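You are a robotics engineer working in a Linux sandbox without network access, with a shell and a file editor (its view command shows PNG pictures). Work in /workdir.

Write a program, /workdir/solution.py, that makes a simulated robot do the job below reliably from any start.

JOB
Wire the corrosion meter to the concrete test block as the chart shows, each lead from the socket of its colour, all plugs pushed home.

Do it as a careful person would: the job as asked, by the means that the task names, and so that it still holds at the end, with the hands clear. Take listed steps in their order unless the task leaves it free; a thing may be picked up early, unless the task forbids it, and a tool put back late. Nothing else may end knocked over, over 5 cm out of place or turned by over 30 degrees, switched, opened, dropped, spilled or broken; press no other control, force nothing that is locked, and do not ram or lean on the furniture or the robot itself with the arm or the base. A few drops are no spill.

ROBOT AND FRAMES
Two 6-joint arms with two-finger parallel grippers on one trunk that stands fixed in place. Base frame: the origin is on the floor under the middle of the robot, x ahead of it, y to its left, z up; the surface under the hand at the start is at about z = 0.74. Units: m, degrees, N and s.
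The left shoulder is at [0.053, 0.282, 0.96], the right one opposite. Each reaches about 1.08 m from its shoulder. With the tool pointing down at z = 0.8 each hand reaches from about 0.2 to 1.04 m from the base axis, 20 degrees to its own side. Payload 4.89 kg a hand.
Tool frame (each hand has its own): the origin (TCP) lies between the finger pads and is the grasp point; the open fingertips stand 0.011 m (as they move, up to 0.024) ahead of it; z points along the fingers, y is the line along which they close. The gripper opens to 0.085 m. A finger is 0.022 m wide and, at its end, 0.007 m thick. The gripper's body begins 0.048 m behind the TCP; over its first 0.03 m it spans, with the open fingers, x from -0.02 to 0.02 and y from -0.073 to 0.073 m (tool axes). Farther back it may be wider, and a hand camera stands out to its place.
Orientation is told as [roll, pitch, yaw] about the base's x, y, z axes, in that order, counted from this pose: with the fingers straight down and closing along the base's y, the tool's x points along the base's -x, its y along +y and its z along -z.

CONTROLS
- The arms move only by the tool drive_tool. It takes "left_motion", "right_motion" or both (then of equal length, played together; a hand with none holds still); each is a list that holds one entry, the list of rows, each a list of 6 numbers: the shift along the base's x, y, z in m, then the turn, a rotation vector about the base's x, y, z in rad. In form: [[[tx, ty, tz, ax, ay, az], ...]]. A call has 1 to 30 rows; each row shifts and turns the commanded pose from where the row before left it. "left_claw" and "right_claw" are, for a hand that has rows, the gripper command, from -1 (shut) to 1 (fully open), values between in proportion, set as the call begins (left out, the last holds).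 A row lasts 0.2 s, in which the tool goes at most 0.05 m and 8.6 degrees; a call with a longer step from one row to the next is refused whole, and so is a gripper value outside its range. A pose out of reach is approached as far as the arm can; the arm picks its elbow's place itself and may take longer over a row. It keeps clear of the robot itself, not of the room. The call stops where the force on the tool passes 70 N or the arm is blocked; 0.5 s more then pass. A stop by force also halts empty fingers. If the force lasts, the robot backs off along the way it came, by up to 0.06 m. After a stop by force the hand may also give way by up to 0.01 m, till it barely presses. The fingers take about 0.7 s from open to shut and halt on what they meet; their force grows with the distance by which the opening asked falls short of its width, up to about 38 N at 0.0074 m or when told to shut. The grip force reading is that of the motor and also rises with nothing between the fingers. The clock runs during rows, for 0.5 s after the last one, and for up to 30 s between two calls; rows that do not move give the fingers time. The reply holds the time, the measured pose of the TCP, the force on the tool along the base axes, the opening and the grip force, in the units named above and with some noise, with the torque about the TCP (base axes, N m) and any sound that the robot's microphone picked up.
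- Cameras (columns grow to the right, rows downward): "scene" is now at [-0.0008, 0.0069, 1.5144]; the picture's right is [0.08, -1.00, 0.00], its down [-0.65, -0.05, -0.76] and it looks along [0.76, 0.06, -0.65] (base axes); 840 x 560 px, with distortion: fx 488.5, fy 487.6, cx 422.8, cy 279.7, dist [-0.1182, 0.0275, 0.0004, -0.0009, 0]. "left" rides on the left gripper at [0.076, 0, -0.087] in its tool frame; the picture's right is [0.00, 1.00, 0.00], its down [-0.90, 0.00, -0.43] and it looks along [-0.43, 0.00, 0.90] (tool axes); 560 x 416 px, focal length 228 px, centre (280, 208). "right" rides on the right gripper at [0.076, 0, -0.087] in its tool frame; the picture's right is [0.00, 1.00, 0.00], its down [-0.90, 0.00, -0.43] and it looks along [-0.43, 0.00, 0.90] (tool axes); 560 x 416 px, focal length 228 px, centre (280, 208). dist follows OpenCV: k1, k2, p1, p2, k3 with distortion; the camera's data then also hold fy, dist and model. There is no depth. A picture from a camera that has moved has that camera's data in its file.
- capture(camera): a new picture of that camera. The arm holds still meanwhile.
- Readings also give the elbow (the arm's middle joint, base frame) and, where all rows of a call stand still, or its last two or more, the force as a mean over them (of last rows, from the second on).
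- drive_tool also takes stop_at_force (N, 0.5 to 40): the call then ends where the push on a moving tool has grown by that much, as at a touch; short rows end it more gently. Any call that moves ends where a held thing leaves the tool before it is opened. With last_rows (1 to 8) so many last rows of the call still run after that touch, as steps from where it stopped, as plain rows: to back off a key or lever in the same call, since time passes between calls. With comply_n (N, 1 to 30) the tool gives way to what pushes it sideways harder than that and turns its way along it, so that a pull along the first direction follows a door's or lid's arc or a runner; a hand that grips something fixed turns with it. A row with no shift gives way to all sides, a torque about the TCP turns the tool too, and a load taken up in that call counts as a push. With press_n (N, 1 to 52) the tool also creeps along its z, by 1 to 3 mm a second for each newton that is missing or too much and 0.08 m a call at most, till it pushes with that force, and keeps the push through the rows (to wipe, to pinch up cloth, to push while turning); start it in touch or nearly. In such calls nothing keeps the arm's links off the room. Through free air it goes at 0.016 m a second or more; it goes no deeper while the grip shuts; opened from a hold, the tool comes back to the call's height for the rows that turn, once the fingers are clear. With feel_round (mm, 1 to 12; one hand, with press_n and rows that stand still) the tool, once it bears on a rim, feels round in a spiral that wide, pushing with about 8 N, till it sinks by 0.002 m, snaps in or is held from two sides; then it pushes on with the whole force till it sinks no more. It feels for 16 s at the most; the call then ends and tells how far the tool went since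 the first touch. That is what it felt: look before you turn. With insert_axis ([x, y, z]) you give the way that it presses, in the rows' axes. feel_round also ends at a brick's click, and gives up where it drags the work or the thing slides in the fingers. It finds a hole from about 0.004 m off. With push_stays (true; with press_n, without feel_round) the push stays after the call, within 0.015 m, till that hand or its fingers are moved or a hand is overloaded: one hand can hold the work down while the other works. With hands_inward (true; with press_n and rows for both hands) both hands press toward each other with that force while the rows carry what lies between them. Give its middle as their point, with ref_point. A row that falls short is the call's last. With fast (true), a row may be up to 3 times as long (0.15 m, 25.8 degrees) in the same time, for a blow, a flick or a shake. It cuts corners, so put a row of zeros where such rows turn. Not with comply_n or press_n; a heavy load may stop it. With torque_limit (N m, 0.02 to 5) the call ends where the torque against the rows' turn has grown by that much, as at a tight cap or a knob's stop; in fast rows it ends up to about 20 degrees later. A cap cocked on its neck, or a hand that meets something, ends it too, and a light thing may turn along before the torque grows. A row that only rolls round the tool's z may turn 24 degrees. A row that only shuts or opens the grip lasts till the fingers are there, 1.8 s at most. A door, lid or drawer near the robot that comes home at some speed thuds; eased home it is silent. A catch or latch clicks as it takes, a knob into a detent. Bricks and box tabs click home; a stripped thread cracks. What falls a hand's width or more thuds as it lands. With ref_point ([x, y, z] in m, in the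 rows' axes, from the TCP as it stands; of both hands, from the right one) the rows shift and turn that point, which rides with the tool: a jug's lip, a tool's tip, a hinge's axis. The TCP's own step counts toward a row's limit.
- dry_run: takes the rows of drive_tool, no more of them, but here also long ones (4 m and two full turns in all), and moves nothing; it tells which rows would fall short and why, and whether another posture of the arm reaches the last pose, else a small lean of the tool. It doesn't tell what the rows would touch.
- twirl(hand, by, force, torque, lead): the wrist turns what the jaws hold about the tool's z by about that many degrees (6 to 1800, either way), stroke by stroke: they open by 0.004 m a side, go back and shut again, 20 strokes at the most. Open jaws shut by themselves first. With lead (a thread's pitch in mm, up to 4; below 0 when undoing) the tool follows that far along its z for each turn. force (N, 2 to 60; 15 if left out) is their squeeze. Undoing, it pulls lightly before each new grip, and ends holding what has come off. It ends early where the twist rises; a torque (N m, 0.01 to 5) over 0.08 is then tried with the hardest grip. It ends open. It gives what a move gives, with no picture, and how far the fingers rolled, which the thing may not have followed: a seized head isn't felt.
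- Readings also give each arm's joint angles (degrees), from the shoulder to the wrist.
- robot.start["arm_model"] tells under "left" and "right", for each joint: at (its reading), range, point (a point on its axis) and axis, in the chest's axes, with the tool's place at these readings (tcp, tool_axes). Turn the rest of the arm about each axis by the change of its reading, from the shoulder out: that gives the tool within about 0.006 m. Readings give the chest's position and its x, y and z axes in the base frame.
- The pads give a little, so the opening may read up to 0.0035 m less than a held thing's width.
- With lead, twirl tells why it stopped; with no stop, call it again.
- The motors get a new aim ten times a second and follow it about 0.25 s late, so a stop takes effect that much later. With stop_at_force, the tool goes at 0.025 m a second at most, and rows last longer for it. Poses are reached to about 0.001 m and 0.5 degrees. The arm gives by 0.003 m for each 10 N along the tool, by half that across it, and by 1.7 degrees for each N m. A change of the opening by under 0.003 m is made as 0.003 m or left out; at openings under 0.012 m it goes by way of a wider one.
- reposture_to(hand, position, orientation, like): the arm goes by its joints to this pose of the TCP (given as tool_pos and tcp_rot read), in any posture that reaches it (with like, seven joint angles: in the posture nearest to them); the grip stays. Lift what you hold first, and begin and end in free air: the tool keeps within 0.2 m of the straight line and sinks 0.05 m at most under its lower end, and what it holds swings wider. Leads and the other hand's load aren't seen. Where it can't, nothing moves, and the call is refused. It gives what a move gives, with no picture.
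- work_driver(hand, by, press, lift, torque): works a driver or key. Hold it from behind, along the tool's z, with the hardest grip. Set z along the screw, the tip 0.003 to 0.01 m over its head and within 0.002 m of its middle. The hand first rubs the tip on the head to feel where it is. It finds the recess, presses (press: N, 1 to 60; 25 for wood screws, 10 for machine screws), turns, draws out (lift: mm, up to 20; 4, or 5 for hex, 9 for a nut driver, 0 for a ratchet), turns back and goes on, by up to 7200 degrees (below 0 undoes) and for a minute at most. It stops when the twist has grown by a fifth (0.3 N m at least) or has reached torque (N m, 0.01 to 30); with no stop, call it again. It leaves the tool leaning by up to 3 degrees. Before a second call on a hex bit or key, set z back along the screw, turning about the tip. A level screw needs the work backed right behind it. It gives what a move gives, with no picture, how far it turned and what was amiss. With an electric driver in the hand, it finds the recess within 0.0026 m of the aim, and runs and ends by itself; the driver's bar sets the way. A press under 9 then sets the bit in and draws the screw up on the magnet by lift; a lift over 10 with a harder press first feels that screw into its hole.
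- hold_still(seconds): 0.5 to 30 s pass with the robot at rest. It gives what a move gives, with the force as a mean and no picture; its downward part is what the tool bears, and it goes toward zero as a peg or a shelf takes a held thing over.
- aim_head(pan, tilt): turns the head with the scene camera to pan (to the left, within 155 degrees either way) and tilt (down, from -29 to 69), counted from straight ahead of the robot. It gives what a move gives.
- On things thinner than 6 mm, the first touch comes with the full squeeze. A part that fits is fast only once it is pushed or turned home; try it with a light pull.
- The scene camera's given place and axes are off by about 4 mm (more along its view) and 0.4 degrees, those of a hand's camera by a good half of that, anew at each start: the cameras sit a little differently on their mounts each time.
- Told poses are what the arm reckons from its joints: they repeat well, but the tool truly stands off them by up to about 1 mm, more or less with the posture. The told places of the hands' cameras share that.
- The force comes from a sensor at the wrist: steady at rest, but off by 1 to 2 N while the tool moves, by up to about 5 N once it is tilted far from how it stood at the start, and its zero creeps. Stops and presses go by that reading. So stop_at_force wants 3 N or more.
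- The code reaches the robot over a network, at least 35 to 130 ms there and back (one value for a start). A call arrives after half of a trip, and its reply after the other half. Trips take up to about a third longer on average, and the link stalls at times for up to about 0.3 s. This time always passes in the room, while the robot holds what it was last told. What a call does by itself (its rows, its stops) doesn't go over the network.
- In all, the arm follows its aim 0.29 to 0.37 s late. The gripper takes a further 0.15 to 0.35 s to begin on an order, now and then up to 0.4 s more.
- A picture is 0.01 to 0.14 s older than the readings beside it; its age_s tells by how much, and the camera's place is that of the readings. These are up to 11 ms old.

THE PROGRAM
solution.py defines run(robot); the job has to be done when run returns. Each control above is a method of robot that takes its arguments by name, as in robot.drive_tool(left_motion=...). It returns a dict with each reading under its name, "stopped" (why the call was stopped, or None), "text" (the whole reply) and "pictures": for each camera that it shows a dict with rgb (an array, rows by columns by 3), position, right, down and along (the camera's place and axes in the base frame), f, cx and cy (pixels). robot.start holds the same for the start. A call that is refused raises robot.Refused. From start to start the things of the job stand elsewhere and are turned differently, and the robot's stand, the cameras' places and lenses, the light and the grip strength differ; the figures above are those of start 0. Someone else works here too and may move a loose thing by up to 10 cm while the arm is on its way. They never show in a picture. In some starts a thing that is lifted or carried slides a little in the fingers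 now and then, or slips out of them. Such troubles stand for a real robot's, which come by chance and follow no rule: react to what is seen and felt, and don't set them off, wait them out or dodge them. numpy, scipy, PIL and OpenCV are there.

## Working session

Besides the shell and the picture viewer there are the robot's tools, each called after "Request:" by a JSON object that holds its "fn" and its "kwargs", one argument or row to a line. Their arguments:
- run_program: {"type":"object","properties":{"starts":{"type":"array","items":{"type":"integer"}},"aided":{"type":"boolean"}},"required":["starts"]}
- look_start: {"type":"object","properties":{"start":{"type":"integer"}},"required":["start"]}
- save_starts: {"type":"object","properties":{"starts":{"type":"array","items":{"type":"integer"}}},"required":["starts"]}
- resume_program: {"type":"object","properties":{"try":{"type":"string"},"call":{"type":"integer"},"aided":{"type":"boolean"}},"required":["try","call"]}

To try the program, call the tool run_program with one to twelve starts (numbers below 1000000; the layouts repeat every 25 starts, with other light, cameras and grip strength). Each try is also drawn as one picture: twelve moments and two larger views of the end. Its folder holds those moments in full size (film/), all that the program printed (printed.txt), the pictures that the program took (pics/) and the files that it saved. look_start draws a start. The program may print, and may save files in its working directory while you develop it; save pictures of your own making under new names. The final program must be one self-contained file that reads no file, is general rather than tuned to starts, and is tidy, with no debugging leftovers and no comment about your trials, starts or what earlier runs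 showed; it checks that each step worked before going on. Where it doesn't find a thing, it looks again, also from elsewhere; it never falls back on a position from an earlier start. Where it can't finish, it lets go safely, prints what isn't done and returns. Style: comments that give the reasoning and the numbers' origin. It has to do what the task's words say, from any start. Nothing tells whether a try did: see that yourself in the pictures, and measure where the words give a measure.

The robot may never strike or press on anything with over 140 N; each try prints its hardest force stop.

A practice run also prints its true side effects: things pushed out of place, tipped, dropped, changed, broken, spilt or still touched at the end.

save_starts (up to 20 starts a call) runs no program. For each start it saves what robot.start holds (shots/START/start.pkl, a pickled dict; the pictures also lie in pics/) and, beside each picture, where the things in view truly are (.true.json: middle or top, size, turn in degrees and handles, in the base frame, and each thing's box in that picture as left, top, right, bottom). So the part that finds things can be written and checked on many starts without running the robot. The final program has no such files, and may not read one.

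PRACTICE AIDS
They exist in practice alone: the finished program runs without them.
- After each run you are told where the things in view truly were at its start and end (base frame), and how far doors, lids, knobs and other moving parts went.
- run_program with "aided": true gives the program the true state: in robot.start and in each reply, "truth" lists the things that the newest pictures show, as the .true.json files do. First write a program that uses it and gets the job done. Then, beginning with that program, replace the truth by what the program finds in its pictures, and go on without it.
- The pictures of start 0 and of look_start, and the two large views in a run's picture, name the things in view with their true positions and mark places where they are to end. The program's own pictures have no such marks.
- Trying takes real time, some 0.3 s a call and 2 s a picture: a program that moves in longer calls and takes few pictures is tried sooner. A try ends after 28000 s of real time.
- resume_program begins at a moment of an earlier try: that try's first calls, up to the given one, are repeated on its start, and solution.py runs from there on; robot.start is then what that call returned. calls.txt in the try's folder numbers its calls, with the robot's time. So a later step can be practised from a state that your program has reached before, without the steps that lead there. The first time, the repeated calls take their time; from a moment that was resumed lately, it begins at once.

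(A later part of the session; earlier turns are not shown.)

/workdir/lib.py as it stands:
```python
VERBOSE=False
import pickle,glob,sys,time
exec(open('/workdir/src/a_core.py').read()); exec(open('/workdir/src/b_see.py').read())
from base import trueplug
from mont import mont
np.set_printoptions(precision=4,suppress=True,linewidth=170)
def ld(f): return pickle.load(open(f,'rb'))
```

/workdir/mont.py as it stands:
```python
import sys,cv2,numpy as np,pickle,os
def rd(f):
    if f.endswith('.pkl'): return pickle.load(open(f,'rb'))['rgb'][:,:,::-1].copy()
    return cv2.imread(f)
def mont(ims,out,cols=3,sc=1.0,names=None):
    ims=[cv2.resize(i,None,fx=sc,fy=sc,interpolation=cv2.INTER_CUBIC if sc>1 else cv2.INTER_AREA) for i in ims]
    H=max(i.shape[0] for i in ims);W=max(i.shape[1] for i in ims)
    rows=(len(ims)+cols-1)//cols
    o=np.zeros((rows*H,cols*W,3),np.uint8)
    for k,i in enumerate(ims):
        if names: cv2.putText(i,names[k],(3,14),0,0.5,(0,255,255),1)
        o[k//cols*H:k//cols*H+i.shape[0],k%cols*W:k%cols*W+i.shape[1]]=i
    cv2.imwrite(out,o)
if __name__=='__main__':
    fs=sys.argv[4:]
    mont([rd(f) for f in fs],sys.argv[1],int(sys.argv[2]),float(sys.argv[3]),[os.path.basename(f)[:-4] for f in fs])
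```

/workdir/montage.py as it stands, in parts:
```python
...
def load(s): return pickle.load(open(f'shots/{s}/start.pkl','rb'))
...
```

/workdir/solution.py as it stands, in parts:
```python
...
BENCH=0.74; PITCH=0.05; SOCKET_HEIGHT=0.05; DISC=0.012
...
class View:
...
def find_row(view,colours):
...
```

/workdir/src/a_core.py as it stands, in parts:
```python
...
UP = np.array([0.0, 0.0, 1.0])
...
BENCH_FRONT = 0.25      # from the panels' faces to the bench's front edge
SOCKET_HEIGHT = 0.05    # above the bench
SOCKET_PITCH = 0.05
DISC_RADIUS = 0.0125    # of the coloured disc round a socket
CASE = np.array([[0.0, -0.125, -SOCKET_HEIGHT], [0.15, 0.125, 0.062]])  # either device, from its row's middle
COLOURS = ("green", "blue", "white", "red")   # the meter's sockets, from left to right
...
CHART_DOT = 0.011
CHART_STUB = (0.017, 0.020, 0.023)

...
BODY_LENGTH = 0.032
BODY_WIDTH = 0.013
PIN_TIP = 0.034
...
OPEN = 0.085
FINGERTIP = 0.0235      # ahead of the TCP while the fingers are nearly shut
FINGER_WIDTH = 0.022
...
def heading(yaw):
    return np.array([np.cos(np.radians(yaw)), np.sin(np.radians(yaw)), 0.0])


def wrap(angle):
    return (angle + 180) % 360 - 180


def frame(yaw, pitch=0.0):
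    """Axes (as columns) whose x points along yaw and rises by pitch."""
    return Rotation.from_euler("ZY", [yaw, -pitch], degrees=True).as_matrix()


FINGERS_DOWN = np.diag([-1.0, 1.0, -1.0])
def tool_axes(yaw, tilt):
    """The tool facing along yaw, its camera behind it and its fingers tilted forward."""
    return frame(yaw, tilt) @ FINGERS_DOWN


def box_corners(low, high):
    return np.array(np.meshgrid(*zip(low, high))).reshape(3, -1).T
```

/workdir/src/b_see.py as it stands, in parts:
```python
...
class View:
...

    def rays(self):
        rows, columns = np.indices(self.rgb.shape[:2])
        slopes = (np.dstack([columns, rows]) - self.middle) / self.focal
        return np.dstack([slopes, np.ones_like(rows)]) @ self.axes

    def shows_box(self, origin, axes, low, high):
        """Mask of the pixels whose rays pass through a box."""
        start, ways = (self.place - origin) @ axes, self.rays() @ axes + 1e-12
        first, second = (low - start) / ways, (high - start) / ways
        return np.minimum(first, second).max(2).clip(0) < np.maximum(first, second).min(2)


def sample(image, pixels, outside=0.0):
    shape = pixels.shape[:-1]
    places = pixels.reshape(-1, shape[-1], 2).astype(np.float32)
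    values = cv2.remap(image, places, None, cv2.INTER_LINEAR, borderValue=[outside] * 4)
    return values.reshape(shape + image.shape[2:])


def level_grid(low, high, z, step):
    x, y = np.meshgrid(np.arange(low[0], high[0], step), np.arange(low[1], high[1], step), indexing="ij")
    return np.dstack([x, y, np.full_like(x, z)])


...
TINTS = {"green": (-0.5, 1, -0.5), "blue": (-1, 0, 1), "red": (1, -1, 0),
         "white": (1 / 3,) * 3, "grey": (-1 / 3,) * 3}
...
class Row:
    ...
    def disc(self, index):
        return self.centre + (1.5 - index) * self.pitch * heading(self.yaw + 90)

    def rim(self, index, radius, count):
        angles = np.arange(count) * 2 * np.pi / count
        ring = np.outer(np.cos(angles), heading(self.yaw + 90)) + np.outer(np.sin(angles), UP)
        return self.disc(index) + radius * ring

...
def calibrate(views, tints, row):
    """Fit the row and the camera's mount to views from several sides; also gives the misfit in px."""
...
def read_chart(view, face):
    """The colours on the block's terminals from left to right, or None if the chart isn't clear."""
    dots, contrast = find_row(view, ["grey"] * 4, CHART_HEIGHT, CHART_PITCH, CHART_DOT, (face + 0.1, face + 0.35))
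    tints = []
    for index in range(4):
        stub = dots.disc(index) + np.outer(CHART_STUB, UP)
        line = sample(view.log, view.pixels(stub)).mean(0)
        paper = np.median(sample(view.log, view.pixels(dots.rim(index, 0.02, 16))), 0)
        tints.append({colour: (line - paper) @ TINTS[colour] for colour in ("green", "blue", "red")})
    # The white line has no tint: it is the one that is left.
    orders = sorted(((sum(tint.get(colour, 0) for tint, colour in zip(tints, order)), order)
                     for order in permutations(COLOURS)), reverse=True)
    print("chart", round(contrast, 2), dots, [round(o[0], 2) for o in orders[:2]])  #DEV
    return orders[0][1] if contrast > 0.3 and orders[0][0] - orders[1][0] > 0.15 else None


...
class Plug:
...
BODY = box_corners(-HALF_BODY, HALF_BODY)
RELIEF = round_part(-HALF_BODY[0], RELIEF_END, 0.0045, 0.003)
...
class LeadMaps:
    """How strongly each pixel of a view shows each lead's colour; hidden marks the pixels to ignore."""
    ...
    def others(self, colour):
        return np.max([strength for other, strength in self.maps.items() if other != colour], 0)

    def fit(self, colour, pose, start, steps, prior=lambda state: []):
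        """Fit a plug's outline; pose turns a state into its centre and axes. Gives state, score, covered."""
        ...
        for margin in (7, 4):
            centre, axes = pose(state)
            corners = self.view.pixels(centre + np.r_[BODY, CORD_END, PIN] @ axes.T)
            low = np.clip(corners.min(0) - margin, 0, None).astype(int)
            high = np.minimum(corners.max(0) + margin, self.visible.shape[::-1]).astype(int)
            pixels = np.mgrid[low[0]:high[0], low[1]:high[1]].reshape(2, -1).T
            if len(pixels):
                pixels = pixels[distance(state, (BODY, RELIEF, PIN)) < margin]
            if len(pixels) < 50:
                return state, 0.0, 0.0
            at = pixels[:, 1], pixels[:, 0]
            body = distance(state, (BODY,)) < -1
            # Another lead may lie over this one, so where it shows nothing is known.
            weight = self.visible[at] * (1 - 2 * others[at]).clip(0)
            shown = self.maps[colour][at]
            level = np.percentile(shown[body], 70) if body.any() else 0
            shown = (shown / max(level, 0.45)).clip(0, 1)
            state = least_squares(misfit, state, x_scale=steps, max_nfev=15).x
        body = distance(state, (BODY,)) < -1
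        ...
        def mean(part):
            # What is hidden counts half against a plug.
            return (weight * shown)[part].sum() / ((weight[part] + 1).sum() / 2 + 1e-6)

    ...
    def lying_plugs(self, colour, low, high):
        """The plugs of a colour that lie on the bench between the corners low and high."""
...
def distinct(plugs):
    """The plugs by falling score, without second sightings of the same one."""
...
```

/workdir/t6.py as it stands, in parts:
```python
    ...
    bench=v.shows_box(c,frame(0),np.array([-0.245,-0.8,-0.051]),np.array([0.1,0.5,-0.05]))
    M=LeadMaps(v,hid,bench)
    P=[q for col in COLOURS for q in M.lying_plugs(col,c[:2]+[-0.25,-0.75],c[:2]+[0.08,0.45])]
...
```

View /workdir/v/a.png

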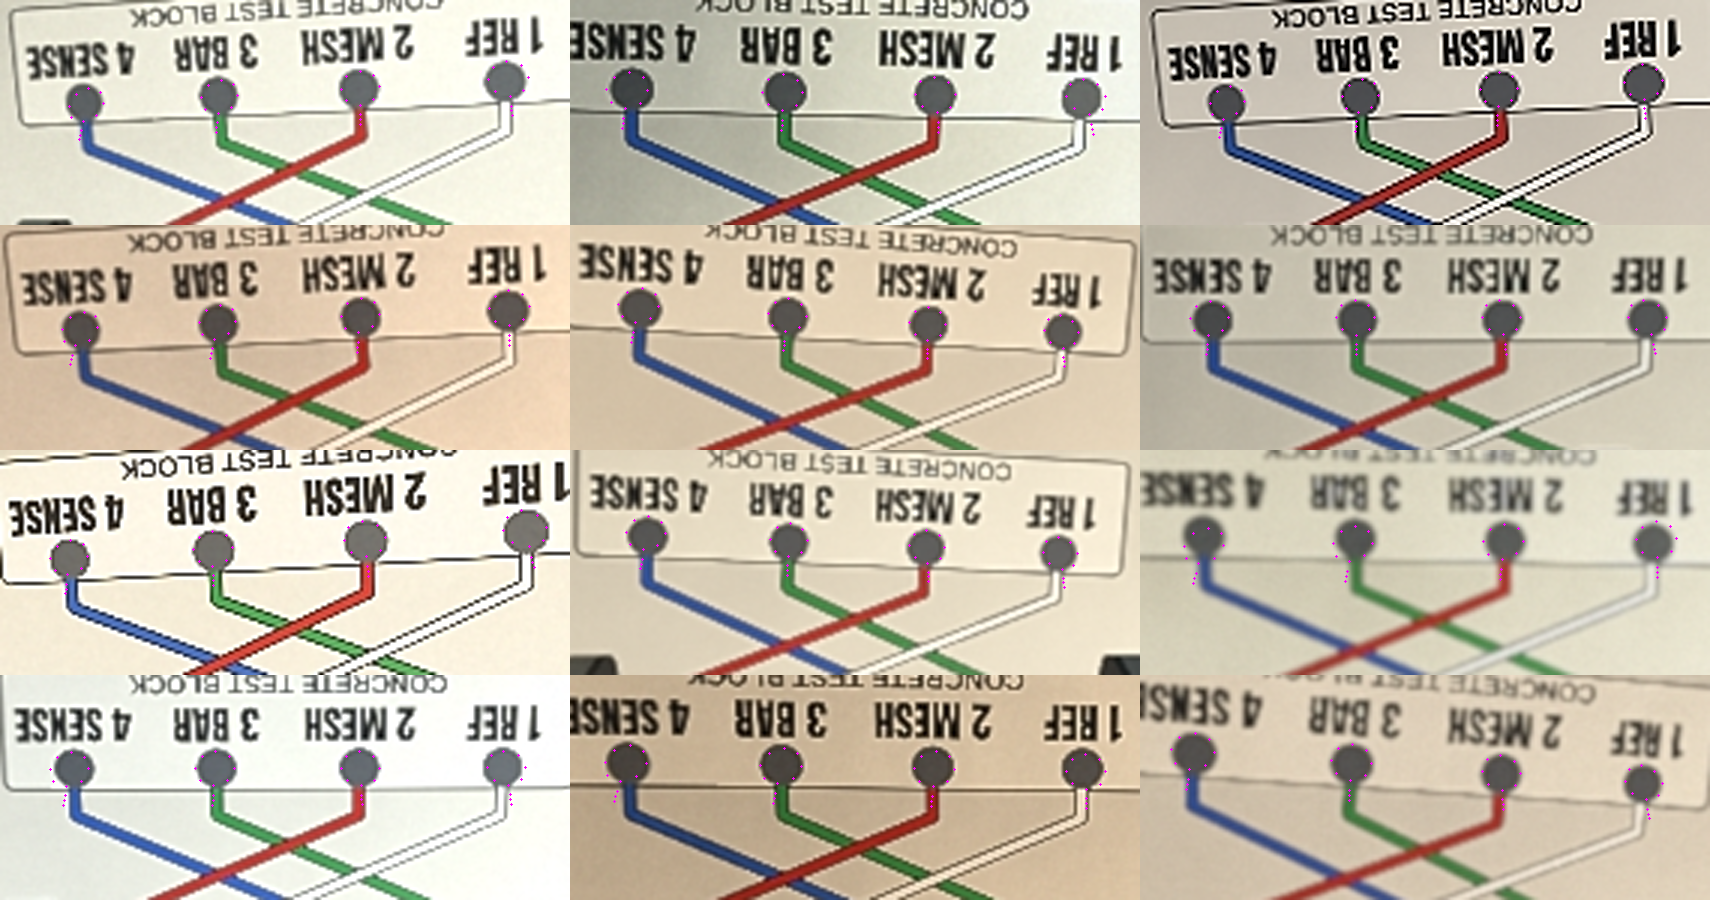

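```bash
cd /workdir && python3 - <<'E'
import pickle
s=pickle.load(open('shots/0/start.pkl','rb'))
for h in('left','right'):
    m=s['arm_model'][h]
    print({k:(v if k!='joints' else [(j['at'],j['range']) for j in v]) for k,v in m.items()})
print([k for k in s])
E
python3 - <<'E'
import re
p='/workdir/src/b_see.py'; s=open(p).read()
s=s.replace('''        stub = dots.disc(index) + np.outer(CHART_STUB, UP)
        line = sample(view.log, view.pixels(stub)).mean(0)
        paper = np.median(sample(view.log, view.pixels(dots.rim(index, 0.02, 16))), 0)
        tints.append({colour: (line - paper) @ TINTS[colour] for colour in ("green", "blue", "red")})
''','''        # A patch of paper just over the dot, with the line somewhere in it.
        across = dots.disc(index) + np.outer(np.linspace(-0.015, 0.015, 31), heading(dots.yaw + 90))
        patch = sample(view.log, view.pixels(across + np.outer(CHART_STUB, UP)[:, None])).mean(0)
        change = patch - np.median(patch, 0)
        tints.append({colour: (change @ TINTS[colour]).max() for colour in ("green", "blue", "red")})
''')
s=s.replace('''            if len(pixels) < 50:
                return state, 0.0, 0.0
''','''            if len(pixels) < 50 or not self.view.contains(centre + np.r_[BODY, RELIEF] @ axes.T):
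                return state, 0.0, 0.0
''')
s=s.replace('''    def rays(self):''','''    def contains(self, points):
        pixels = self.pixels(points)
        return bool(((pixels > 0) & (pixels < self.rgb.shape[1::-1])).all())

    def rays(self):''')
open(p,'w').write(s)
p='/workdir/src/a_core.py'; s=open(p).read()
s=s.replace('CHART_STUB = (0.017, 0.020, 0.023)','CHART_STUB = (0.016, 0.018, 0.020)')
open(p,'w').write(s)
E
sed -i 's/M=LeadMaps(v,hid,bench)/hid|=~bench; M=LeadMaps(v,hid,bench)/' t6.py; python3 t6.py | sed 's/np.float[0-9]*//g; s/Row.*084)//' | cut -c1-200
```

```text
{'at': [2.75, 2.52, 0.0, 88.58, 91.07, 89.99, 2.68], 'range': [[-170.0, 170.0], [-95.0, 112.0], [0.0, 0.0], [2.0, 164.0], [-66.0, 273.0], [-170.0, 170.0], [-175.0, 175.0]], 'point': [[0.06, 0.42, 0.0], [0.0534, 0.2822, 0.0], [0.0534, 0.2822, 0.0], [0.0783, 0.4121, 0.4246], [0.4698, 0.3933, 0.4171], [0.4637, 0.2665, 0.4171], [0.5636, 0.2617, 0.317]], 'axis': [[0.0, 0.0, -1.0], [0.0479, 0.9989, 0.0], [0.0, 0.0, 0.0], [0.0479, 0.9989, 0.0], [-0.0479, -0.9989, 0.0], [0.9989, -0.0479, -0.0006], [0.0006, 0.0001, 1.0]], 'slides': [False, False, False, False, False, False, False], 'tcp': [0.5635, 0.2617, 0.1749], 'tool_axes': [[-1.0, 0.0011, 0.0006], [0.0011, 1.0, -0.0001], [-0.0006, -0.0001, -1.0]]}
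{'at': [3.08, 2.56, 0.0, 96.35, 98.85, 89.96, 3.01], 'range': [[-170.0, 170.0], [-95.0, 112.0], [0.0, 0.0], [2.0, 164.0], [-66.0, 273.0], [-170.0, 170.0], [-175.0, 175.0]], 'point': [[0.06, -0.42, 0.0], [0.0526, -0.2822, 0.0], [0.0526, -0.2822, 0.0], [0.0786, -0.412, 0.4246], [0.4653, -0.3911, 0.3639], [0.4584, -0.2643, 0.3639], [0.5582, -0.2589, 0.2638]], 'axis': [[0.0, 0.0, 1.0], [-0.0538, 0.9986, 0.0], [0.0, 0.0, 0.0], [-0.0538, 0.9986, 0.0], [0.0538, -0.9986, 0.0], [-0.9986, -0.0538, 0.001], [-0.001, 0.0006, -1.0]], 'slides': [False, False, False, False, False, False, False], 'tcp': [0.5581, -0.2588, 0.1217], 'tool_axes': [[-1.0, -0.0013, 0.001], [-0.0013, 1.0, 0.0006], [-0.001, 0.0006, -1.0]]}
['stopped', 'text', 't', 'left_tool_pos', 'left_tcp_rot', 'left_wrist_force', 'left_torque', 'left_width', 'left_gripper_force', 'left_joint angles', 'left_elbow', 'right_tool_pos', 'right_tcp_rot', 'right_wrist_force', 'right_torque', 'right_width', 'right_gripper_force', 'right_joint angles', 'right_elbow', 'chest position', 'chest axes', 'head pan, tilt', 'pictures', 'arm_model']
chart 0.66  [(2.09), (1.59)]
runs/007_start13 ('white', 'red', 'green', 'blue')
chart 0.67  [(2.61), (2.03)]
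runs/007_start14 ('white', 'red', 'green', 'blue')
  BAD shot011_right_survey.pkl Plug(colour='red', centre=array([0.7788, 0.0821, 0.7465]), yaw=(73.34934138261485), score=(0.49417797), covered=(0.13247863247863248)) [-122.0881    1.6618    0.5   ] 87
chart 0.81  [(2.34), (1.85)]
runs/007_start16 ('white', 'red', 'green', 'blue')
  BAD /shot005_left_survey.pkl Plug(colour='blue', centre=array([ 0.8612, -0.1481,  0.7465]), yaw=(-86.66914291907159), score=(0.6352182), covered=(0.0)) [9.1856 1.0255 0.5   ] -87.95459151111277 [ 17
  BAD /shot005_left_survey.pkl Plug(colour='blue', centre=array([0.8685, 0.1   , 0.7465]), yaw=(-77.46819065460357), score=(0.48645967), covered=(0.0)) [-209.5807 -100.1927    0.5   ] 87.9545915111127
  MISS /shot005_left_survey.pkl (array([ 0.8599, -0.139 ,  0.746 ]), (-87.95459151111277)) [ 23.6546 210.7924]
  MISS 6/shot007_left_hover.pkl (array([0.7012, 0.3111, 0.746 ]), (77.9052429229879)) [212.189   22.7213]
  MISS 6/shot007_left_hover.pkl (array([0.7759, 0.313 , 0.746 ]), (87.95459151111278)) [57.9288 20.7969]
chart 0.81  [(1.98), (1.54)]
runs/007_start18 ('white', 'red', 'green', 'blue')
  BAD /shot005_left_survey.pkl Plug(colour='blue', centre=array([ 0.712 , -0.1986,  0.7465]), yaw=(-120.45000873359436), score=(0.650391), covered=(0.0)) [-13.5228   0.4656   0.5   ] -123.111341960372
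chart 0.8  [(2.0), (1.53)]
runs/007_start2 ('white', 'red', 'green', 'blue')
  BAD /shot005_left_survey.pkl Plug(colour='blue', centre=array([ 0.8243, -0.0024,  0.7465]), yaw=(-66.87336732186156), score=(0.45082676), covered=(0.0847457627118644)) [-211.0213   17.8477    0.5   
  BAD shot012_right_survey.pkl Plug(colour='blue', centre=array([ 0.8428, -0.3065,  0.7465]), yaw=(-83.06388275968527), score=(0.507506), covered=(0.0)) [-14.3822   2.1012   0.5   ] -85.91438322002513
chart 0.86  [(2.22), (1.76)]
runs/007_start22 ('white', 'red', 'green', 'blue')
  BAD /shot005_left_survey.pkl Plug(colour='red', centre=array([0.7514, 0.0098, 0.7465]), yaw=(-89.36824053166879), score=(0.4840127), covered=(0.26635514018691586)) [-113.0336  -53.9709    0.5   ] 10
  MISS 2/shot007_left_hover.pkl (array([0.6777, 0.1111, 0.746 ]), (100.4914770123316)) [187.6284  68.9058]
  BAD shot012_right_survey.pkl Plug(colour='red', centre=array([0.7538, 0.0151, 0.7465]), yaw=(-91.73144286653309), score=(0.47132483), covered=(0.22672064777327935)) [-108.2028  -57.3112    0.5   ] 1
chart 0.62  [(1.88), (1.46)]
runs/007_start35 ('white', 'red', 'green', 'blue')
chart 0.78  [(1.95), (1.49)]
runs/007_start37 ('white', 'red', 'green', 'blue')
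  BAD /shot005_left_survey.pkl Plug(colour='green', centre=array([0.709 , 0.0892, 0.7465]), yaw=(-62.37271746976563), score=(0.49465108), covered=(0.0)) [-102.1671   63.2565    0.5   ] 87.954591511112
chart 0.54  [(1.8), (1.45)]
runs/007_start4 ('white', 'red', 'green', 'blue')
  BAD /shot005_left_survey.pkl Plug(colour='red', centre=array([ 0.8163, -0.1827,  0.7465]), yaw=(69.88747142872921), score=(0.46957722), covered=(0.028112449799196786)) [-90.0472  44.0369   0.5   ] -
  BAD shot011_right_survey.pkl Plug(colour='blue', centre=array([ 0.7215, -0.1167,  0.7465]), yaw=(-112.17141297291471), score=(0.45133325), covered=(0.0)) [-145.8653   10.0073    0.5   ] -79.87532834
  BAD shot011_right_survey.pkl Plug(colour='red', centre=array([ 0.795 , -0.2757,  0.7465]), yaw=(103.74069228228223), score=(0.45616692), covered=(0.4067796610169492)) [-1.0069  9.848   0.5   ] -81.8
chart 0.65  [(2.28), (1.78)]
runs/007_start44 ('white', 'red', 'green', 'blue')
  BAD /shot005_left_survey.pkl Plug(colour='green', centre=array([ 0.7438, -0.0753,  0.7465]), yaw=(126.37392503090757), score=(0.47727352), covered=(0.08187134502923976)) [-102.6563   -3.7703    0.5 
  MISS 4/shot009_left_hover.pkl (array([0.6141, 0.08  , 0.746 ]), (92.04540848888723)) [502.3638  40.9068]
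chart 0.73  [(2.5), (1.93)]
runs/007_start46 ('white', 'red', 'green', 'blue')
  BAD /shot005_left_survey.pkl Plug(colour='green', centre=array([0.693 , 0.1006, 0.7465]), yaw=(-109.08803652698793), score=(0.45032066), covered=(0.09734513274336283)) [-39.4199  -8.2588  -0.5   ] 1
chart 0.8  [(1.95), (1.57)]
runs/007_start8 ('white', 'red', 'green', 'blue')
  BAD /shot005_left_survey.pkl Plug(colour='white', centre=array([ 0.6505, -0.179 ,  0.7465]), yaw=(70.91368306818529), score=(0.45017034), covered=(0.24468085106382978)) [-108.4163  -82.7198    0.5  
  MISS 8/shot007_left_hover.pkl (array([0.6507, 0.15  , 0.75  ]), (85.91438322002513)) [282.3452  39.7343]
  MISS /shot013_right_hover.pkl (array([ 0.6669, -0.326 ,  0.746 ]), (-87.95459151111278)) [345.2311  43.2385]
  BAD /shot015_right_hover.pkl Plug(colour='green', centre=array([ 0.6664, -0.3041,  0.7465]), yaw=(-92.14014094570331), score=(0.4670028), covered=(0.0)) [-21.9258   0.2906   0.5   ] -87.954591511112
1.4886903762817383
198
[[-5.7063 -7.8316 -3.68    0.5154  0.      0.    ]
 [-4.7522 -4.3368 -2.1967  0.7959  0.      0.    ]
 [-1.8513 -1.7352 -1.0249  0.9364  0.      0.    ]
 [-0.3721 -0.212  -0.2046  0.9752  0.      1.    ]
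 [ 0.7837  1.307   0.8861  0.9902  0.      1.    ]
 [ 2.8302  3.9456  2.5903  0.9986  0.0026  1.    ]
 [ 6.2082  7.1971  6.4518  1.      0.1369  1.    ]]
```

```bash
cd /workdir && cat > src/c_arm.py <<'E'
# ---------------------------------------------------------------- arms

STILL = [0.0] * 6


class Arm:
    """One arm with its gripper and camera. Rows are steps from the commanded pose, which aim follows."""

    def __init__(self, robot, side):
        self.robot, self.side, self.reply = robot, side, robot.start
        self.aim = self.pose
        self.mount = np.zeros(6)

    @property
    def pose(self):
        turn = Rotation.from_euler("xyz", self.reply[f"{self.side}_tcp_rot"], degrees=True)
        return np.array(self.reply[f"{self.side}_tool_pos"]), turn.as_matrix() @ FINGERS_DOWN

    @property
    def width(self):
        return self.reply[f"{self.side}_width"]

    @property
    def force(self):
        return np.array(self.reply[f"{self.side}_wrist_force"])

    def drive(self, rows, opening=None, **options):
        if opening is not None:
            options[f"{self.side}_claw"] = 2 * opening / OPEN - 1
        self.reply = self.robot.drive_tool(**{f"{self.side}_motion": [rows]}, **options)

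    def grip(self, opening):
        self.drive([STILL], opening)

    def move(self, position, axes=None, step=0.04, **options):
        """Go straight to a pose; False if something stopped the arm on its way."""
        start, start_axes = self.aim
        axes = start_axes if axes is None else axes
        way = np.r_[position - start, Rotation.from_matrix(axes @ start_axes.T).as_rotvec()]
        count = int(np.ceil(max(np.linalg.norm(way[:3]) / step, np.degrees(np.linalg.norm(way[3:])) / 8, 1)))
        count = min(count, 29)
        self.drive([(way / count).tolist()] * count + [STILL], **options)
        self.aim = position, axes
        if not self.reply["stopped"]:
            return True
        # After a stop the commanded pose lies on the same line, as far along as the tool got.
        if np.linalg.norm(way[:3]) > 1e-4:
            share = (self.pose[0] - start) @ way[:3] / (way[:3] @ way[:3])
            self.aim = start + share * way[:3], Rotation.from_rotvec(share * way[3:]).as_matrix() @ start_axes
        else:
            self.aim = self.pose
        return False

    def shift(self, by, **options):
        return self.move(self.aim[0] + by, **options)

    def move_exactly(self, position, axes, **options):
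        """Move, then take out what is left between the commanded and the measured pose."""
        if not self.move(position, axes, **options):
            return False
        reached, reached_axes = self.pose
        turn = Rotation.from_matrix(axes @ reached_axes.T).magnitude()
        if np.linalg.norm(reached - position) < 0.0005 and np.degrees(turn) < 0.4:
            return True
        self.aim = self.pose
        return self.move(position, axes)

    def look(self):
        return View(self.robot.capture(camera=self.side)["pictures"][self.side], self.mount)


E
cat > src/d_job.py <<'E'
# ---------------------------------------------------------------- the job

TILT = 13               # of the tool over a level plug: keeps the gripper's body clear of the panels
SIDE_OPENING = 0.024
END_OPENING = 0.044
TRAVEL = BENCH + 0.17   # TCP height at which the whole hand clears both devices

# Points on the outside of the hand, in tool axes: fingertips, knuckles, body, wrist and camera.
HAND = np.vstack([box_corners((-x, -y, z), (x, y, z)) + (shift, 0, 0) for x, y, z, shift in (
    (0.011, 0.020, FINGERTIP, 0), (0.02, 0.048, -0.025, 0), (0.02, 0.073, -0.048, 0),
    (0.04, 0.06, -0.085, 0), (0.025, 0.025, -0.075, 0.08))])


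class Unfinished(Exception):
    """The job can't go on."""


@dataclass
class Hold:
    """How a plug sits in the fingers: its centre in tool axes, and the tool's tilt that makes it level."""
    centre: np.ndarray
    tilt: float

    @property
    def axes(self):
        return tool_axes(0, self.tilt).T

    @property
    def tip(self):
        return self.centre + PIN_TIP * self.axes[:, 0]


def side_grip(plug, gap=0.0045):
    """Tool pose that takes a plug by its sides, with the fingers' lowest corners gap above the bench."""
    axes = tool_axes(plug.yaw, TILT)
    tips = plug.centre - 0.003 * heading(plug.yaw)
    tips[2] = BENCH + gap + FINGER_WIDTH / 2 * np.sin(np.radians(TILT))
    return tips - FINGERTIP * axes[:, 2], axes


def end_grip(plug, yaw):
    """Tool pose, facing along yaw, that pinches the body end to end, above its pin and its cord."""
    axes = tool_axes(yaw, 30)
    return plug.centre + axes @ (0.003, 0, -0.0273), axes


class Station:
    """A device, the arm that serves it, and the colour that each of its sockets is to get."""

    def __init__(self, name, arm, outward, tints):
        self.name, self.arm, self.outward, self.tints = name, arm, outward, tints
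        self.row = None
        self.colours = COLOURS
        self.wired = set()

    def socket(self, colour):
        return self.row.disc(self.colours.index(colour))

    def find(self):
        """Find the row of sockets, and calibrate the camera on it."""
        for x, y in ((0.71, 0.0), (0.66, 0.08), (0.76, -0.08)):
            self.arm.move(np.array([x, y + 0.2 * self.outward - 0.07, BENCH + 0.26]), tool_axes(0, 12), opening=OPEN)
            row, contrast = find_row(self.arm.look(), self.tints, SOCKET_HEIGHT, SOCKET_PITCH, DISC_RADIUS, (0.6, 1.05))
            if contrast < 0.33:
                continue
            views = []
            for offset, yaw, tilt in (((-0.08, -0.05, 0.09), 35, 40), ((-0.08, 0, 0.07), 0, 50), ((-0.08, 0.05, 0.09), -35, 40),
                                      ((-0.055, 0.05, 0.04), 0, TILT), ((-0.055, -0.05, 0.04), 0, TILT)):
                self.arm.move(row.centre + frame(row.yaw) @ offset, tool_axes(row.yaw + yaw, tilt))
                views.append(self.arm.look())
            row, mount, misfit = calibrate(views, self.tints, row)
            print(self.name, row.centre.round(4), round(row.yaw, 2), (mount * 1e3).round(1), round(misfit, 2))  #DEV
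            self.arm.shift((-0.03, 0, 0.1))
            if misfit < 0.6:
                self.row, self.arm.mount = row, mount
                return
        raise Unfinished(f"the {self.name}'s sockets weren't found")

    def rest(self, offset=(0, 0, 0)):
        """Open the hand high over its side of the bench, from where the camera sees the loose plugs."""
        position, axes = self.arm.aim
        if position[2] < TRAVEL:
            self.arm.move(np.r_[position[:2], TRAVEL], axes)
        above = np.array([-0.094, 0.09 * self.outward, 0.19]) + offset
        self.arm.move(self.row.centre + frame(self.row.yaw) @ above, tool_axes(self.row.yaw, 0), opening=OPEN)


class Job:
    def __init__(self, robot):
        self.meter = Station("meter", Arm(robot, "left"), 1, COLOURS)
        self.block = Station("block", Arm(robot, "right"), -1, ("grey",) * 4)
        self.stations = self.meter, self.block
        self.failures = {}

    # ---- looking

    def read_chart(self):
        arm, row = self.meter.arm, self.meter.row
        arm.move(row.centre + (-0.06, -0.1, 0.2), tool_axes(0, 40))
        for offset in ((0, -0.1, 0.27), (0.02, -0.06, 0.25), (-0.02, -0.14, 0.29)):
            arm.move(row.centre + offset)
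            self.block.colours = read_chart(arm.look(), row.centre[0])
            if self.block.colours:
                return
        raise Unfinished("the chart couldn't be read")

    def lead_maps(self, arm, bench_only=True):
        view = arm.look()
        position, axes = arm.pose
        hidden = np.zeros(view.rgb.shape[:2], bool)
        hidden[340:] = True
        for side in (1, -1):
            inner, outer = side * (arm.width / 2 - 0.0005), side * (arm.width / 2 + 0.012)
            hidden |= view.shows_box(position, axes, (-0.012, inner, -0.06), (0.012, outer, FINGERTIP + 0.001))
            hidden |= view.shows_box(position, axes, (-0.02, outer, -0.07), (0.02, side * 0.09, 0.002))
        for station in self.stations:
            turn = frame(station.row.yaw)
            hidden |= view.shows_box(station.row.centre, turn, *CASE)
            for colour in station.wired:
                hidden |= view.shows_box(station.socket(colour), turn, (-0.043, -0.008, -0.008), (0, 0.008, 0.008))
        row = self.meter.row
        bench = view.shows_box(row.centre, frame(row.yaw), (0.004 - BENCH_FRONT, -0.8, -SOCKET_HEIGHT - 0.001), (0.1, 0.5, -SOCKET_HEIGHT))
        return LeadMaps(view, hidden | ~bench if bench_only else hidden, bench)

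    def open_ends(self, colour):
        return [station for station in self.stations if colour not in station.wired]

    def survey(self, offset=(0, 0, 0)):
        """The loose plugs, each with the station that it is to go to."""
        sightings = []
        self.maps = []
        for station in self.stations:
            station.rest(offset)
            maps = self.lead_maps(station.arm)
            self.maps.append(maps)
            reach = np.sort([-0.25 * station.outward, 0.42 * station.outward])
            low, high = station.row.centre[:2] + (-BENCH_FRONT, reach[0]), station.row.centre[:2] + (0.09, reach[1])
            sightings += [plug for colour in COLOURS if self.open_ends(colour) for plug in maps.lying_plugs(colour, low, high)]
        middle = (self.meter.row.centre[1] + self.block.row.centre[1]) / 2
        tasks = []
        for colour in COLOURS:
            ends = self.open_ends(colour)
            plugs = [plug for plug in distinct(sightings) if plug.colour == colour and plug.score > 0.55][:len(ends)]
            plugs.sort(key=lambda plug: -plug.centre[1])
            if len(plugs) < len(ends):
                ends = [station for station in ends if plugs and (plugs[0].centre[1] - middle) * station.outward > 0]
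            tasks += zip(plugs, ends)
        return tasks

    # ---- planning

    def hand_clears(self, position, axes, margin=0.008):
        points = position + HAND @ axes.T
        for station in self.stations:
            local = station.row.local(points)
            if ((local > CASE[0] - margin) & (local < CASE[1] + margin)).all(1).any():
                return False
        return True

    def clutter(self, plug, along, across):
        """The share of a patch of bench round a plug that other leads take up."""
        patch = plug.centre + level_grid((-along, -across), (along, across), 0, 0.002) @ frame(plug.yaw).T
        shares = [(sample(maps.others(plug.colour), maps.view.pixels(patch)) > 0.5).mean() for maps in self.maps]
        return max(shares)

    def urgency(self, plug, station, plugs):
        """Lower goes first."""
        if not self.hand_clears(*side_grip(plug)):
            rank = -2.0
        else:
            # Wired cords hang between the devices and sweep the front edge, so plugs there can't wait.
            x, y, _ = station.row.local(plug.centre)
            rank = y * station.outward + min(0.0, 3 * (x + BENCH_FRONT - 0.06))
        crowded = any(np.all(np.abs((other.centre - plug.centre) @ frame(plug.yaw))[:2] < (0.035, 0.027))
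                      for other in plugs if other is not plug)
        return rank + 0.5 * crowded + 5 * plug.covered + 0.7 * self.failures.get((station.name, plug.colour), 0)

    def free_place(self, plug, plugs):
        """A place near by, clear of other leads, where the plug can be taken by its sides."""
        best, best_cost = None, np.inf
        inward = heading(self.meter.row.yaw)
        for back in np.arange(0.02, 0.15, 0.01):
            for along in (-0.04, -0.02, 0, 0.02):
                place = Plug(plug.colour, plug.centre - back * inward + along * heading(plug.yaw), plug.yaw)
                if self.meter.row.local(place.centre)[0] < 0.05 - BENCH_FRONT or not self.hand_clears(*side_grip(place), 0.025):
                    continue
                near = min([np.linalg.norm(other.centre - place.centre) for other in plugs if other is not plug] + [0.055])
                cost = back + abs(along) + self.clutter(place, 0.03, 0.014) + 10 * (0.055 - near)
                if cost < best_cost:
                    best, best_cost = place, cost
        return best

    # ---- handling

    def approach(self, arm, plug, grip, opening):
        """Hover before the plug till a near look agrees with the hand's place; gives the plug as last seen."""
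        for attempt in range(4):
            position, axes = grip(plug)
            hover = position + 0.04 * UP
            if not self.hand_clears(position, axes, 0.003):
                return None
            if attempt == 0 or np.linalg.norm(hover - arm.aim[0]) > 0.02:
                if arm.aim[0][2] < TRAVEL - 0.01:
                    arm.move(np.r_[arm.aim[0][:2], TRAVEL])
                arm.move(np.r_[hover[:2], TRAVEL], axes, opening=opening)
            if not arm.move(hover, axes):
                return None
            maps = self.lead_maps(arm)
            seen = maps.lying_plugs(plug.colour, plug.centre[:2] - 0.12, plug.centre[:2] + 0.12)
            if not seen:
                return None
            now = min(seen, key=lambda other: np.linalg.norm(other.centre - plug.centre) - 0.1 * other.score)
            print(f"   hover {now.centre[:2].round(4)} {now.yaw:.0f} s{now.score:.2f} c{now.covered:.2f}")  #DEV
            agrees = np.linalg.norm(now.centre - plug.centre) < 0.01 and abs(wrap(now.yaw - plug.yaw)) < 15
            plug = now
            if agrees:
                return plug
        return None

    def close_on(self, arm, position, axes, opening, width):
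        """Lower the open fingers round something that wide and shut them; backs off if that fails."""
        hover = arm.aim
        arm.move(position + 0.018 * UP, axes)
        arm.move(position, axes, step=0.005, stop_at_force=6)
        short = arm.pose[0][2] - position[2]
        if short < 0.003:
            arm.grip(0)
            print(f"   short {short:.4f} width {arm.width}")  #DEV
            if abs(arm.width - width) < 0.0018:
                return True
            arm.grip(opening)
        else:  #DEV
            print(f"   short {short:.4f}")  #DEV
        arm.move(*hover)
        return False

    def move_away(self, arm, plug, plugs):
        """Carry a plug that lies too near a panel for the side grip to a free place."""
        facing = plug.yaw - 90 * np.sign(wrap(plug.yaw - self.meter.row.yaw))

        def grip(plug):
            return end_grip(plug, facing + wrap(2 * (plug.yaw + 90 - facing)) / 2)

        place = self.free_place(plug, plugs)
        seen = place and self.approach(arm, plug, grip, END_OPENING)
        if not seen or not self.close_on(arm, *grip(seen), END_OPENING, BODY_LENGTH):
            return False
        arm.shift(0.02 * UP, step=0.01)
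        arm.shift(place.centre - seen.centre, step=0.02)
        arm.shift(-0.019 * UP, step=0.005, stop_at_force=4)
        arm.grip(END_OPENING)
        return True

    def see_hold(self, arm, colour, hold):
        """Where the plug now sits in the fingers, or None if it isn't seen there."""
        maps = self.lead_maps(arm, bench_only=False)
        position, axes = arm.pose

        def moved(state):
            return Hold(hold.centre + hold.axes @ state[:3], hold.tilt - state[3])

        spread = np.array([0.003, 0.001, 0.001, 3])
        state, score, _ = maps.fit(colour, lambda s: (position + axes @ moved(s).centre, axes @ moved(s).axes),
                                   np.zeros(4), spread, lambda s: 1.5 * s / spread)
        print(f"   hold {(state * (1e3, 1e3, 1e3, 1)).round(1)} s{score:.2f}")  #DEV
        return moved(state) if score > 0.3 else None

    def wire(self, station, plug):
        arm, row = station.arm, station.row
        plug = self.approach(arm, plug, side_grip, SIDE_OPENING)
        if not plug or not self.close_on(arm, *side_grip(plug), SIDE_OPENING, BODY_WIDTH):
            return False
        position, axes = arm.pose
        hold = Hold((plug.centre - position) @ axes * (1, 0, 1), TILT)
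        arm.look()  #DEV
        arm.shift(0.08 * UP, step=0.025)
        hold = self.see_hold(arm, plug.colour, hold) or hold
        inward, socket = heading(row.yaw), station.socket(plug.colour)
        axes = tool_axes(row.yaw, hold.tilt)
        touch = socket - axes @ hold.tip
        too_near = row.local(arm.aim[0])[0] + 0.075
        if too_near > 0:
            arm.shift(-too_near * inward, step=0.025)
        arm.move(touch - 0.03 * inward + 0.04 * UP, axes, step=0.025)
        arm.move(touch - 0.03 * inward, axes, step=0.02)  #DEV
        arm.look()  #DEV
        if arm.width < BODY_WIDTH - 0.003:
            return False
        arm.move_exactly(touch - 0.006 * inward, axes, step=0.02)
        arm.look()  #DEV
        entered = arm.move(touch + 0.007 * inward, step=0.002, stop_at_force=6)
        print(f"   probe {entered} {((arm.pose[0] - touch) * 1e3).round(1)} {arm.force}")  #DEV
        if not entered:
            arm.look()  #DEV
            arm.drive([STILL] * 3, press_n=10, feel_round=5, insert_axis=inward.tolist())
            arm.aim = arm.pose
            print(f"   feel {((arm.pose[0] - touch) * 1e3).round(1)} {arm.force} {arm.reply[arm.side + '_tcp_rot']} {arm.reply['stopped']}")  #DEV
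            arm.look()  #DEV
        for limit in (15, 22, 28, 34, 40):
            arm.shift((0.03 - (arm.aim[0] - touch) @ inward) * inward, step=0.002, stop_at_force=limit)
            snapped = "snap" in arm.reply["text"]
            print(f"   push {limit} {snapped} {((arm.pose[0] - touch) * 1e3).round(1)} {arm.force}")  #DEV
            if snapped:
                break
        arm.look()  #DEV
        arm.grip(SIDE_OPENING)
        arm.shift(0.04 * UP, step=0.02)
        arm.look()  #DEV
        if snapped or (arm.pose[0] - touch) @ inward > 0.008:
            station.wired.add(plug.colour)
        return snapped

    def do(self):
        for station in (self.block, self.meter):
            station.find()
            station.rest()
        self.read_chart()
        for _ in range(18):
            if not any(self.open_ends(colour) for colour in COLOURS):
                return
            tasks = self.survey()
            if not tasks:
                raise Unfinished("no plug in sight")
            plugs = [plug for plug, _ in tasks]
            plug, station = min(tasks, key=lambda task: self.urgency(*task, plugs))
            clear = self.hand_clears(*side_grip(plug))
            print(f"{'wire' if clear else 'move'} {plug.colour} {station.name} {plug.centre[:2].round(3)} {plug.yaw:.0f} s{plug.score:.2f} c{plug.covered:.2f} of {len(tasks)}")  #DEV
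            worked = self.wire(station, plug) if clear else self.move_away(station.arm, plug, plugs)
            if not worked:
                key = station.name, plug.colour
                self.failures[key] = self.failures.get(key, 0) + 1
            station.rest()


def run(robot):
    robot = Logged(robot)  #DEV
    job = Job(robot)
    try:
        job.do()
    except Unfinished as reason:
        print("Not done:", reason)
    robot.finish(job)  #DEV
E
cat > src/z_dev.py <<'E'


VERBOSE = False
import pickle, builtins, traceback
_log = open("log.txt", "w")
def print(*a):
    builtins.print(*a, file=_log, flush=True)
class Logged:
    def __init__(s, robot):
        s.r = robot; s.start = robot.start; s.Refused = robot.Refused; s.last = robot.start; s.n = 0; s.calls = 0
        s.f = open("detail.txt", "w")
    def __getattr__(s, name):
        def call(**k):
            r = getattr(s.r, name)(**k); s.calls += 1
            if name == "capture":
                pic = dict(r["pictures"][k["camera"]]); pic["read"] = {a: b for a, b in s.last.items() if a not in ("pictures", "truth", "arm_model")}
                pic["truth"] = r.get("truth"); pic["side"] = k["camera"]
                pic["tag"] = [f.name for f in traceback.extract_stack()[:-1] if f.name not in ("look", "lead_maps")][-1]
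                rgb = pic.pop("rgb"); pic["png"] = cv2.imencode(".png", rgb)[1]
                pickle.dump(pic, open(f"shot{s.n:03d}_{k['camera']}_{pic['tag']}.pkl", "wb"))
                builtins.print(s.calls, "shot", s.n, pic["tag"], file=s.f, flush=True)
                _log.write(f"[{s.n}]"); s.n += 1
            else:
                s.last = r
                h = "left" if "left_motion" in k or k.get("hand") == "left" else "right"
                extra = [l for l in r["text"].split("\n") if not l.startswith(("t:", "left_", "right_", "chest", "head "))]
                builtins.print(s.calls, h[0], r["t"], {a: b for a, b in k.items() if "motion" not in a}, r[h + "_tool_pos"], r[h + "_tcp_rot"], r[h + "_wrist_force"], r[h + "_width"], r[h + "_gripper_force"], extra, file=s.f, flush=True)
                if (r["stopped"] and "as much as was asked" not in r["stopped"]) or any("heard" in l and "snap" not in l for l in extra):
                    print("   !!", s.calls, extra)
            return r
        return call
    def finish(s, job):
        pickle.dump({st.name: (st.row.centre, st.row.yaw, st.arm.mount, st.colours, st.wired) for st in job.stations if st.row}, open("state.pkl", "wb"))
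        print("END t", s.last["t"], "calls", s.calls, [sorted(st.wired) for st in job.stations])
        builtins.print("END t", s.last["t"], [len(st.wired) for st in job.stations])
E
cat > build.sh <<'E'
#!/bin/bash
cd /workdir
if [ "$1" = final ]; then cat src/[a-d]_*.py | grep -v '#DEV' > solution.py; else cat src/[a-d]_*.py src/z_dev.py > solution.py; fi
python3 -c "import ast;ast.parse(open('/workdir/solution.py').read())" && wc -l solution.py
E
chmod +x build.sh; ./build.sh; cat >> lib.py <<'E'
def ld(f):
    p=pickle.load(open(f,'rb'))
    if 'png' in p: p['rgb']=cv2.imdecode(p['png'],1)
    return p
E
sed -i "s|if f.endswith('.pkl'): return .*|if f.endswith('.pkl'):\n        p=pickle.load(open(f,'rb')); return (p['rgb'] if 'rgb' in p else cv2.imdecode(p['png'],1))[:,:,::-1].copy()|" mont.py
```

```text
844 solution.py
```

Request:
{"fn": "run_program", "kwargs": {
  "starts": [0,1,5],
  "aided": true
}}

```text
start 0: the program ran to its end; ended at 457 s after 333 calls; force stops 0; side effects: none; picture: runs/008_start0/film.png
truly, at the start (base frame, m): meter lead middle [0.687, 0.054, 0.743]; banana plug middle [0.717, 0.343, 0.746], turned 36.0 degrees; banana plug middle [0.657, -0.235, 0.746], turned -177.0 degrees; meter lead middle [0.782, 0.06, 0.742]; banana plug middle [0.818, 0.351, 0.746], turned 54.0 degrees; banana plug middle [0.747, -0.231, 0.746], turned 78.0 degrees; meter lead middle [0.644, -0.151, 0.742]; banana plug middle [0.64, 0.142, 0.746], turned 65.0 degrees; banana plug middle [0.648, -0.444, 0.746], turned 94.0 degrees; meter lead middle [0.702, -0.036, 0.743]; banana plug middle [0.702, 0.256, 0.746], turned -66.0 degrees; banana plug middle [0.723, -0.327, 0.746], turned 146.0 degrees
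truly, at the end (base frame, m): meter lead middle [0.702, -0.048, 0.759]; banana plug middle [0.808, 0.16, 0.79], turned 176.0 degrees; banana plug middle [0.808, -0.26, 0.79], turned 135.0 degrees; meter lead middle [0.705, -0.1, 0.758]; banana plug middle [0.808, 0.11, 0.79], turned 42.0 degrees; banana plug middle [0.808, -0.31, 0.79], turned 138.0 degrees; meter lead middle [0.664, -0.053, 0.759]; banana plug middle [0.807, 0.06, 0.79], turned 73.0 degrees; banana plug middle [0.808, -0.16, 0.79], turned -108.0 degrees; meter lead middle [0.663, -0.087, 0.76]; banana plug middle [0.808, 0.01, 0.79], turned 94.0 degrees; banana plug middle [0.808, -0.21, 0.79], turned 94.0 degrees; guard rod middle [0.876, 0.471, 0.818], turned 90.0 degrees; spool spacer middle [0.67, 0.491, 0.747], turned 90.0 degrees; wiring chart middle [1.074, -0.02, 0.918], turned -88.0 degrees; guard rod middle [0.876, 0.53, 0.818], turned 90.0 degrees
END t 457.1 [4, 4]

start 1: the program ran to its end; ended at 436 s after 321 calls; force stops 0; side effects: none; picture: runs/008_start1/film.png
truly, at the start (base frame, m): meter lead middle [0.677, -0.115, 0.742]; banana plug middle [0.675, 0.178, 0.746], turned 85.0 degrees; banana plug middle [0.679, -0.408, 0.746], turned 71.0 degrees; meter lead middle [0.764, -0.076, 0.742]; banana plug middle [0.774, 0.217, 0.746], turned 59.0 degrees; banana plug middle [0.753, -0.368, 0.746], turned 84.0 degrees; meter lead middle [0.737, 0.058, 0.743]; banana plug middle [0.693, 0.349, 0.746], turned 84.0 degrees; banana plug middle [0.781, -0.232, 0.746], turned -102.0 degrees; meter lead middle [0.615, 0.007, 0.742]; banana plug middle [0.616, 0.3, 0.746], turned 66.0 degrees; banana plug middle [0.615, -0.286, 0.746], turned 126.0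 degrees; spool spacer middle [0.67, 0.491, 0.747], turned 90.0 degrees
truly, at the end (base frame, m): meter lead middle [0.704, -0.059, 0.76]; banana plug middle [0.806, 0.16, 0.79], turned 47.0 degrees; banana plug middle [0.808, -0.26, 0.79], turned -111.0 degrees; meter lead middle [0.708, -0.096, 0.758]; banana plug middle [0.808, 0.11, 0.79], turned 17.0 degrees; banana plug middle [0.808, -0.31, 0.79], turned 99.0 degrees; meter lead middle [0.687, -0.001, 0.758]; banana plug middle [0.808, 0.06, 0.79], turned 12.0 degrees; banana plug middle [0.808, -0.16, 0.79], turned 147.0 degrees; meter lead middle [0.661, -0.095, 0.759]; banana plug middle [0.808, 0.01, 0.79], turned 22.0 degrees; banana plug middle [0.808, -0.21, 0.79], turned 133.0 degrees; guard rod middle [0.876, 0.472, 0.818], turned 90.0 degrees; spool spacer middle [0.67, 0.491, 0.747], turned 90.0 degrees; guard rod middle [0.876, 0.53, 0.818], turned 90.0 degrees; spool spacer middle [0.735, 0.522, 0.747], turned 90.0 degrees
END t 436.0 [4, 4]

start 5: the program ran to its end; ended at 420 s after 314 calls; force stops 0; side effects: none; picture: runs/008_start5/film.png
truly, at the start (base frame, m): meter lead middle [0.732, -0.156, 0.744]; banana plug middle [0.667, 0.118, 0.746], turned -73.0 degrees; banana plug middle [0.784, -0.439, 0.746], turned -78.0 degrees; meter lead middle [0.737, 0.003, 0.743]; banana plug middle [0.715, 0.294, 0.746], turned 59.0 degrees; banana plug middle [0.738, -0.288, 0.746], turned -70.0 degrees; meter lead middle [0.631, -0.014, 0.742]; banana plug middle [0.629, 0.278, 0.746], turned 67.0 degrees; banana plug middle [0.634, -0.308, 0.746], turned 94.0 degrees; meter lead middle [0.703, -0.103, 0.743]; banana plug middle [0.701, 0.189, 0.746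], turned 45.0 degrees; banana plug middle [0.706, -0.395, 0.746], turned 162.0 degrees
truly, at the end (base frame, m): meter lead middle [0.71, -0.061, 0.761]; banana plug middle [0.808, 0.16, 0.79], turned 81.0 degrees; banana plug middle [0.808, -0.26, 0.79], turned 123.0 degrees; meter lead middle [0.707, -0.093, 0.757]; banana plug middle [0.808, 0.11, 0.79], turned 1.0 degrees; banana plug middle [0.808, -0.31, 0.79], turned -112.0 degrees; meter lead middle [0.662, -0.053, 0.757]; banana plug middle [0.806, 0.06, 0.79], turned 17.0 degrees; banana plug middle [0.807, -0.16, 0.79], turned 120.0 degrees; meter lead middle [0.688, -0.097, 0.76]; banana plug middle [0.808, 0.01, 0.79], turned 70.0 degrees; banana plug middle [0.808, -0.21, 0.79], turned 105.0 degrees; guard rod middle [0.876, 0.471, 0.818], turned 90.0 degrees; spool spacer middle [0.67, 0.491, 0.747], turned 90.0 degrees; guard rod middle [0.876, 0.53, 0.818], turned 90.0 degrees; spool spacer middle [0.735, 0.522, 0.747], turned 90.0 degrees
END t 419.7 [4, 4]
```

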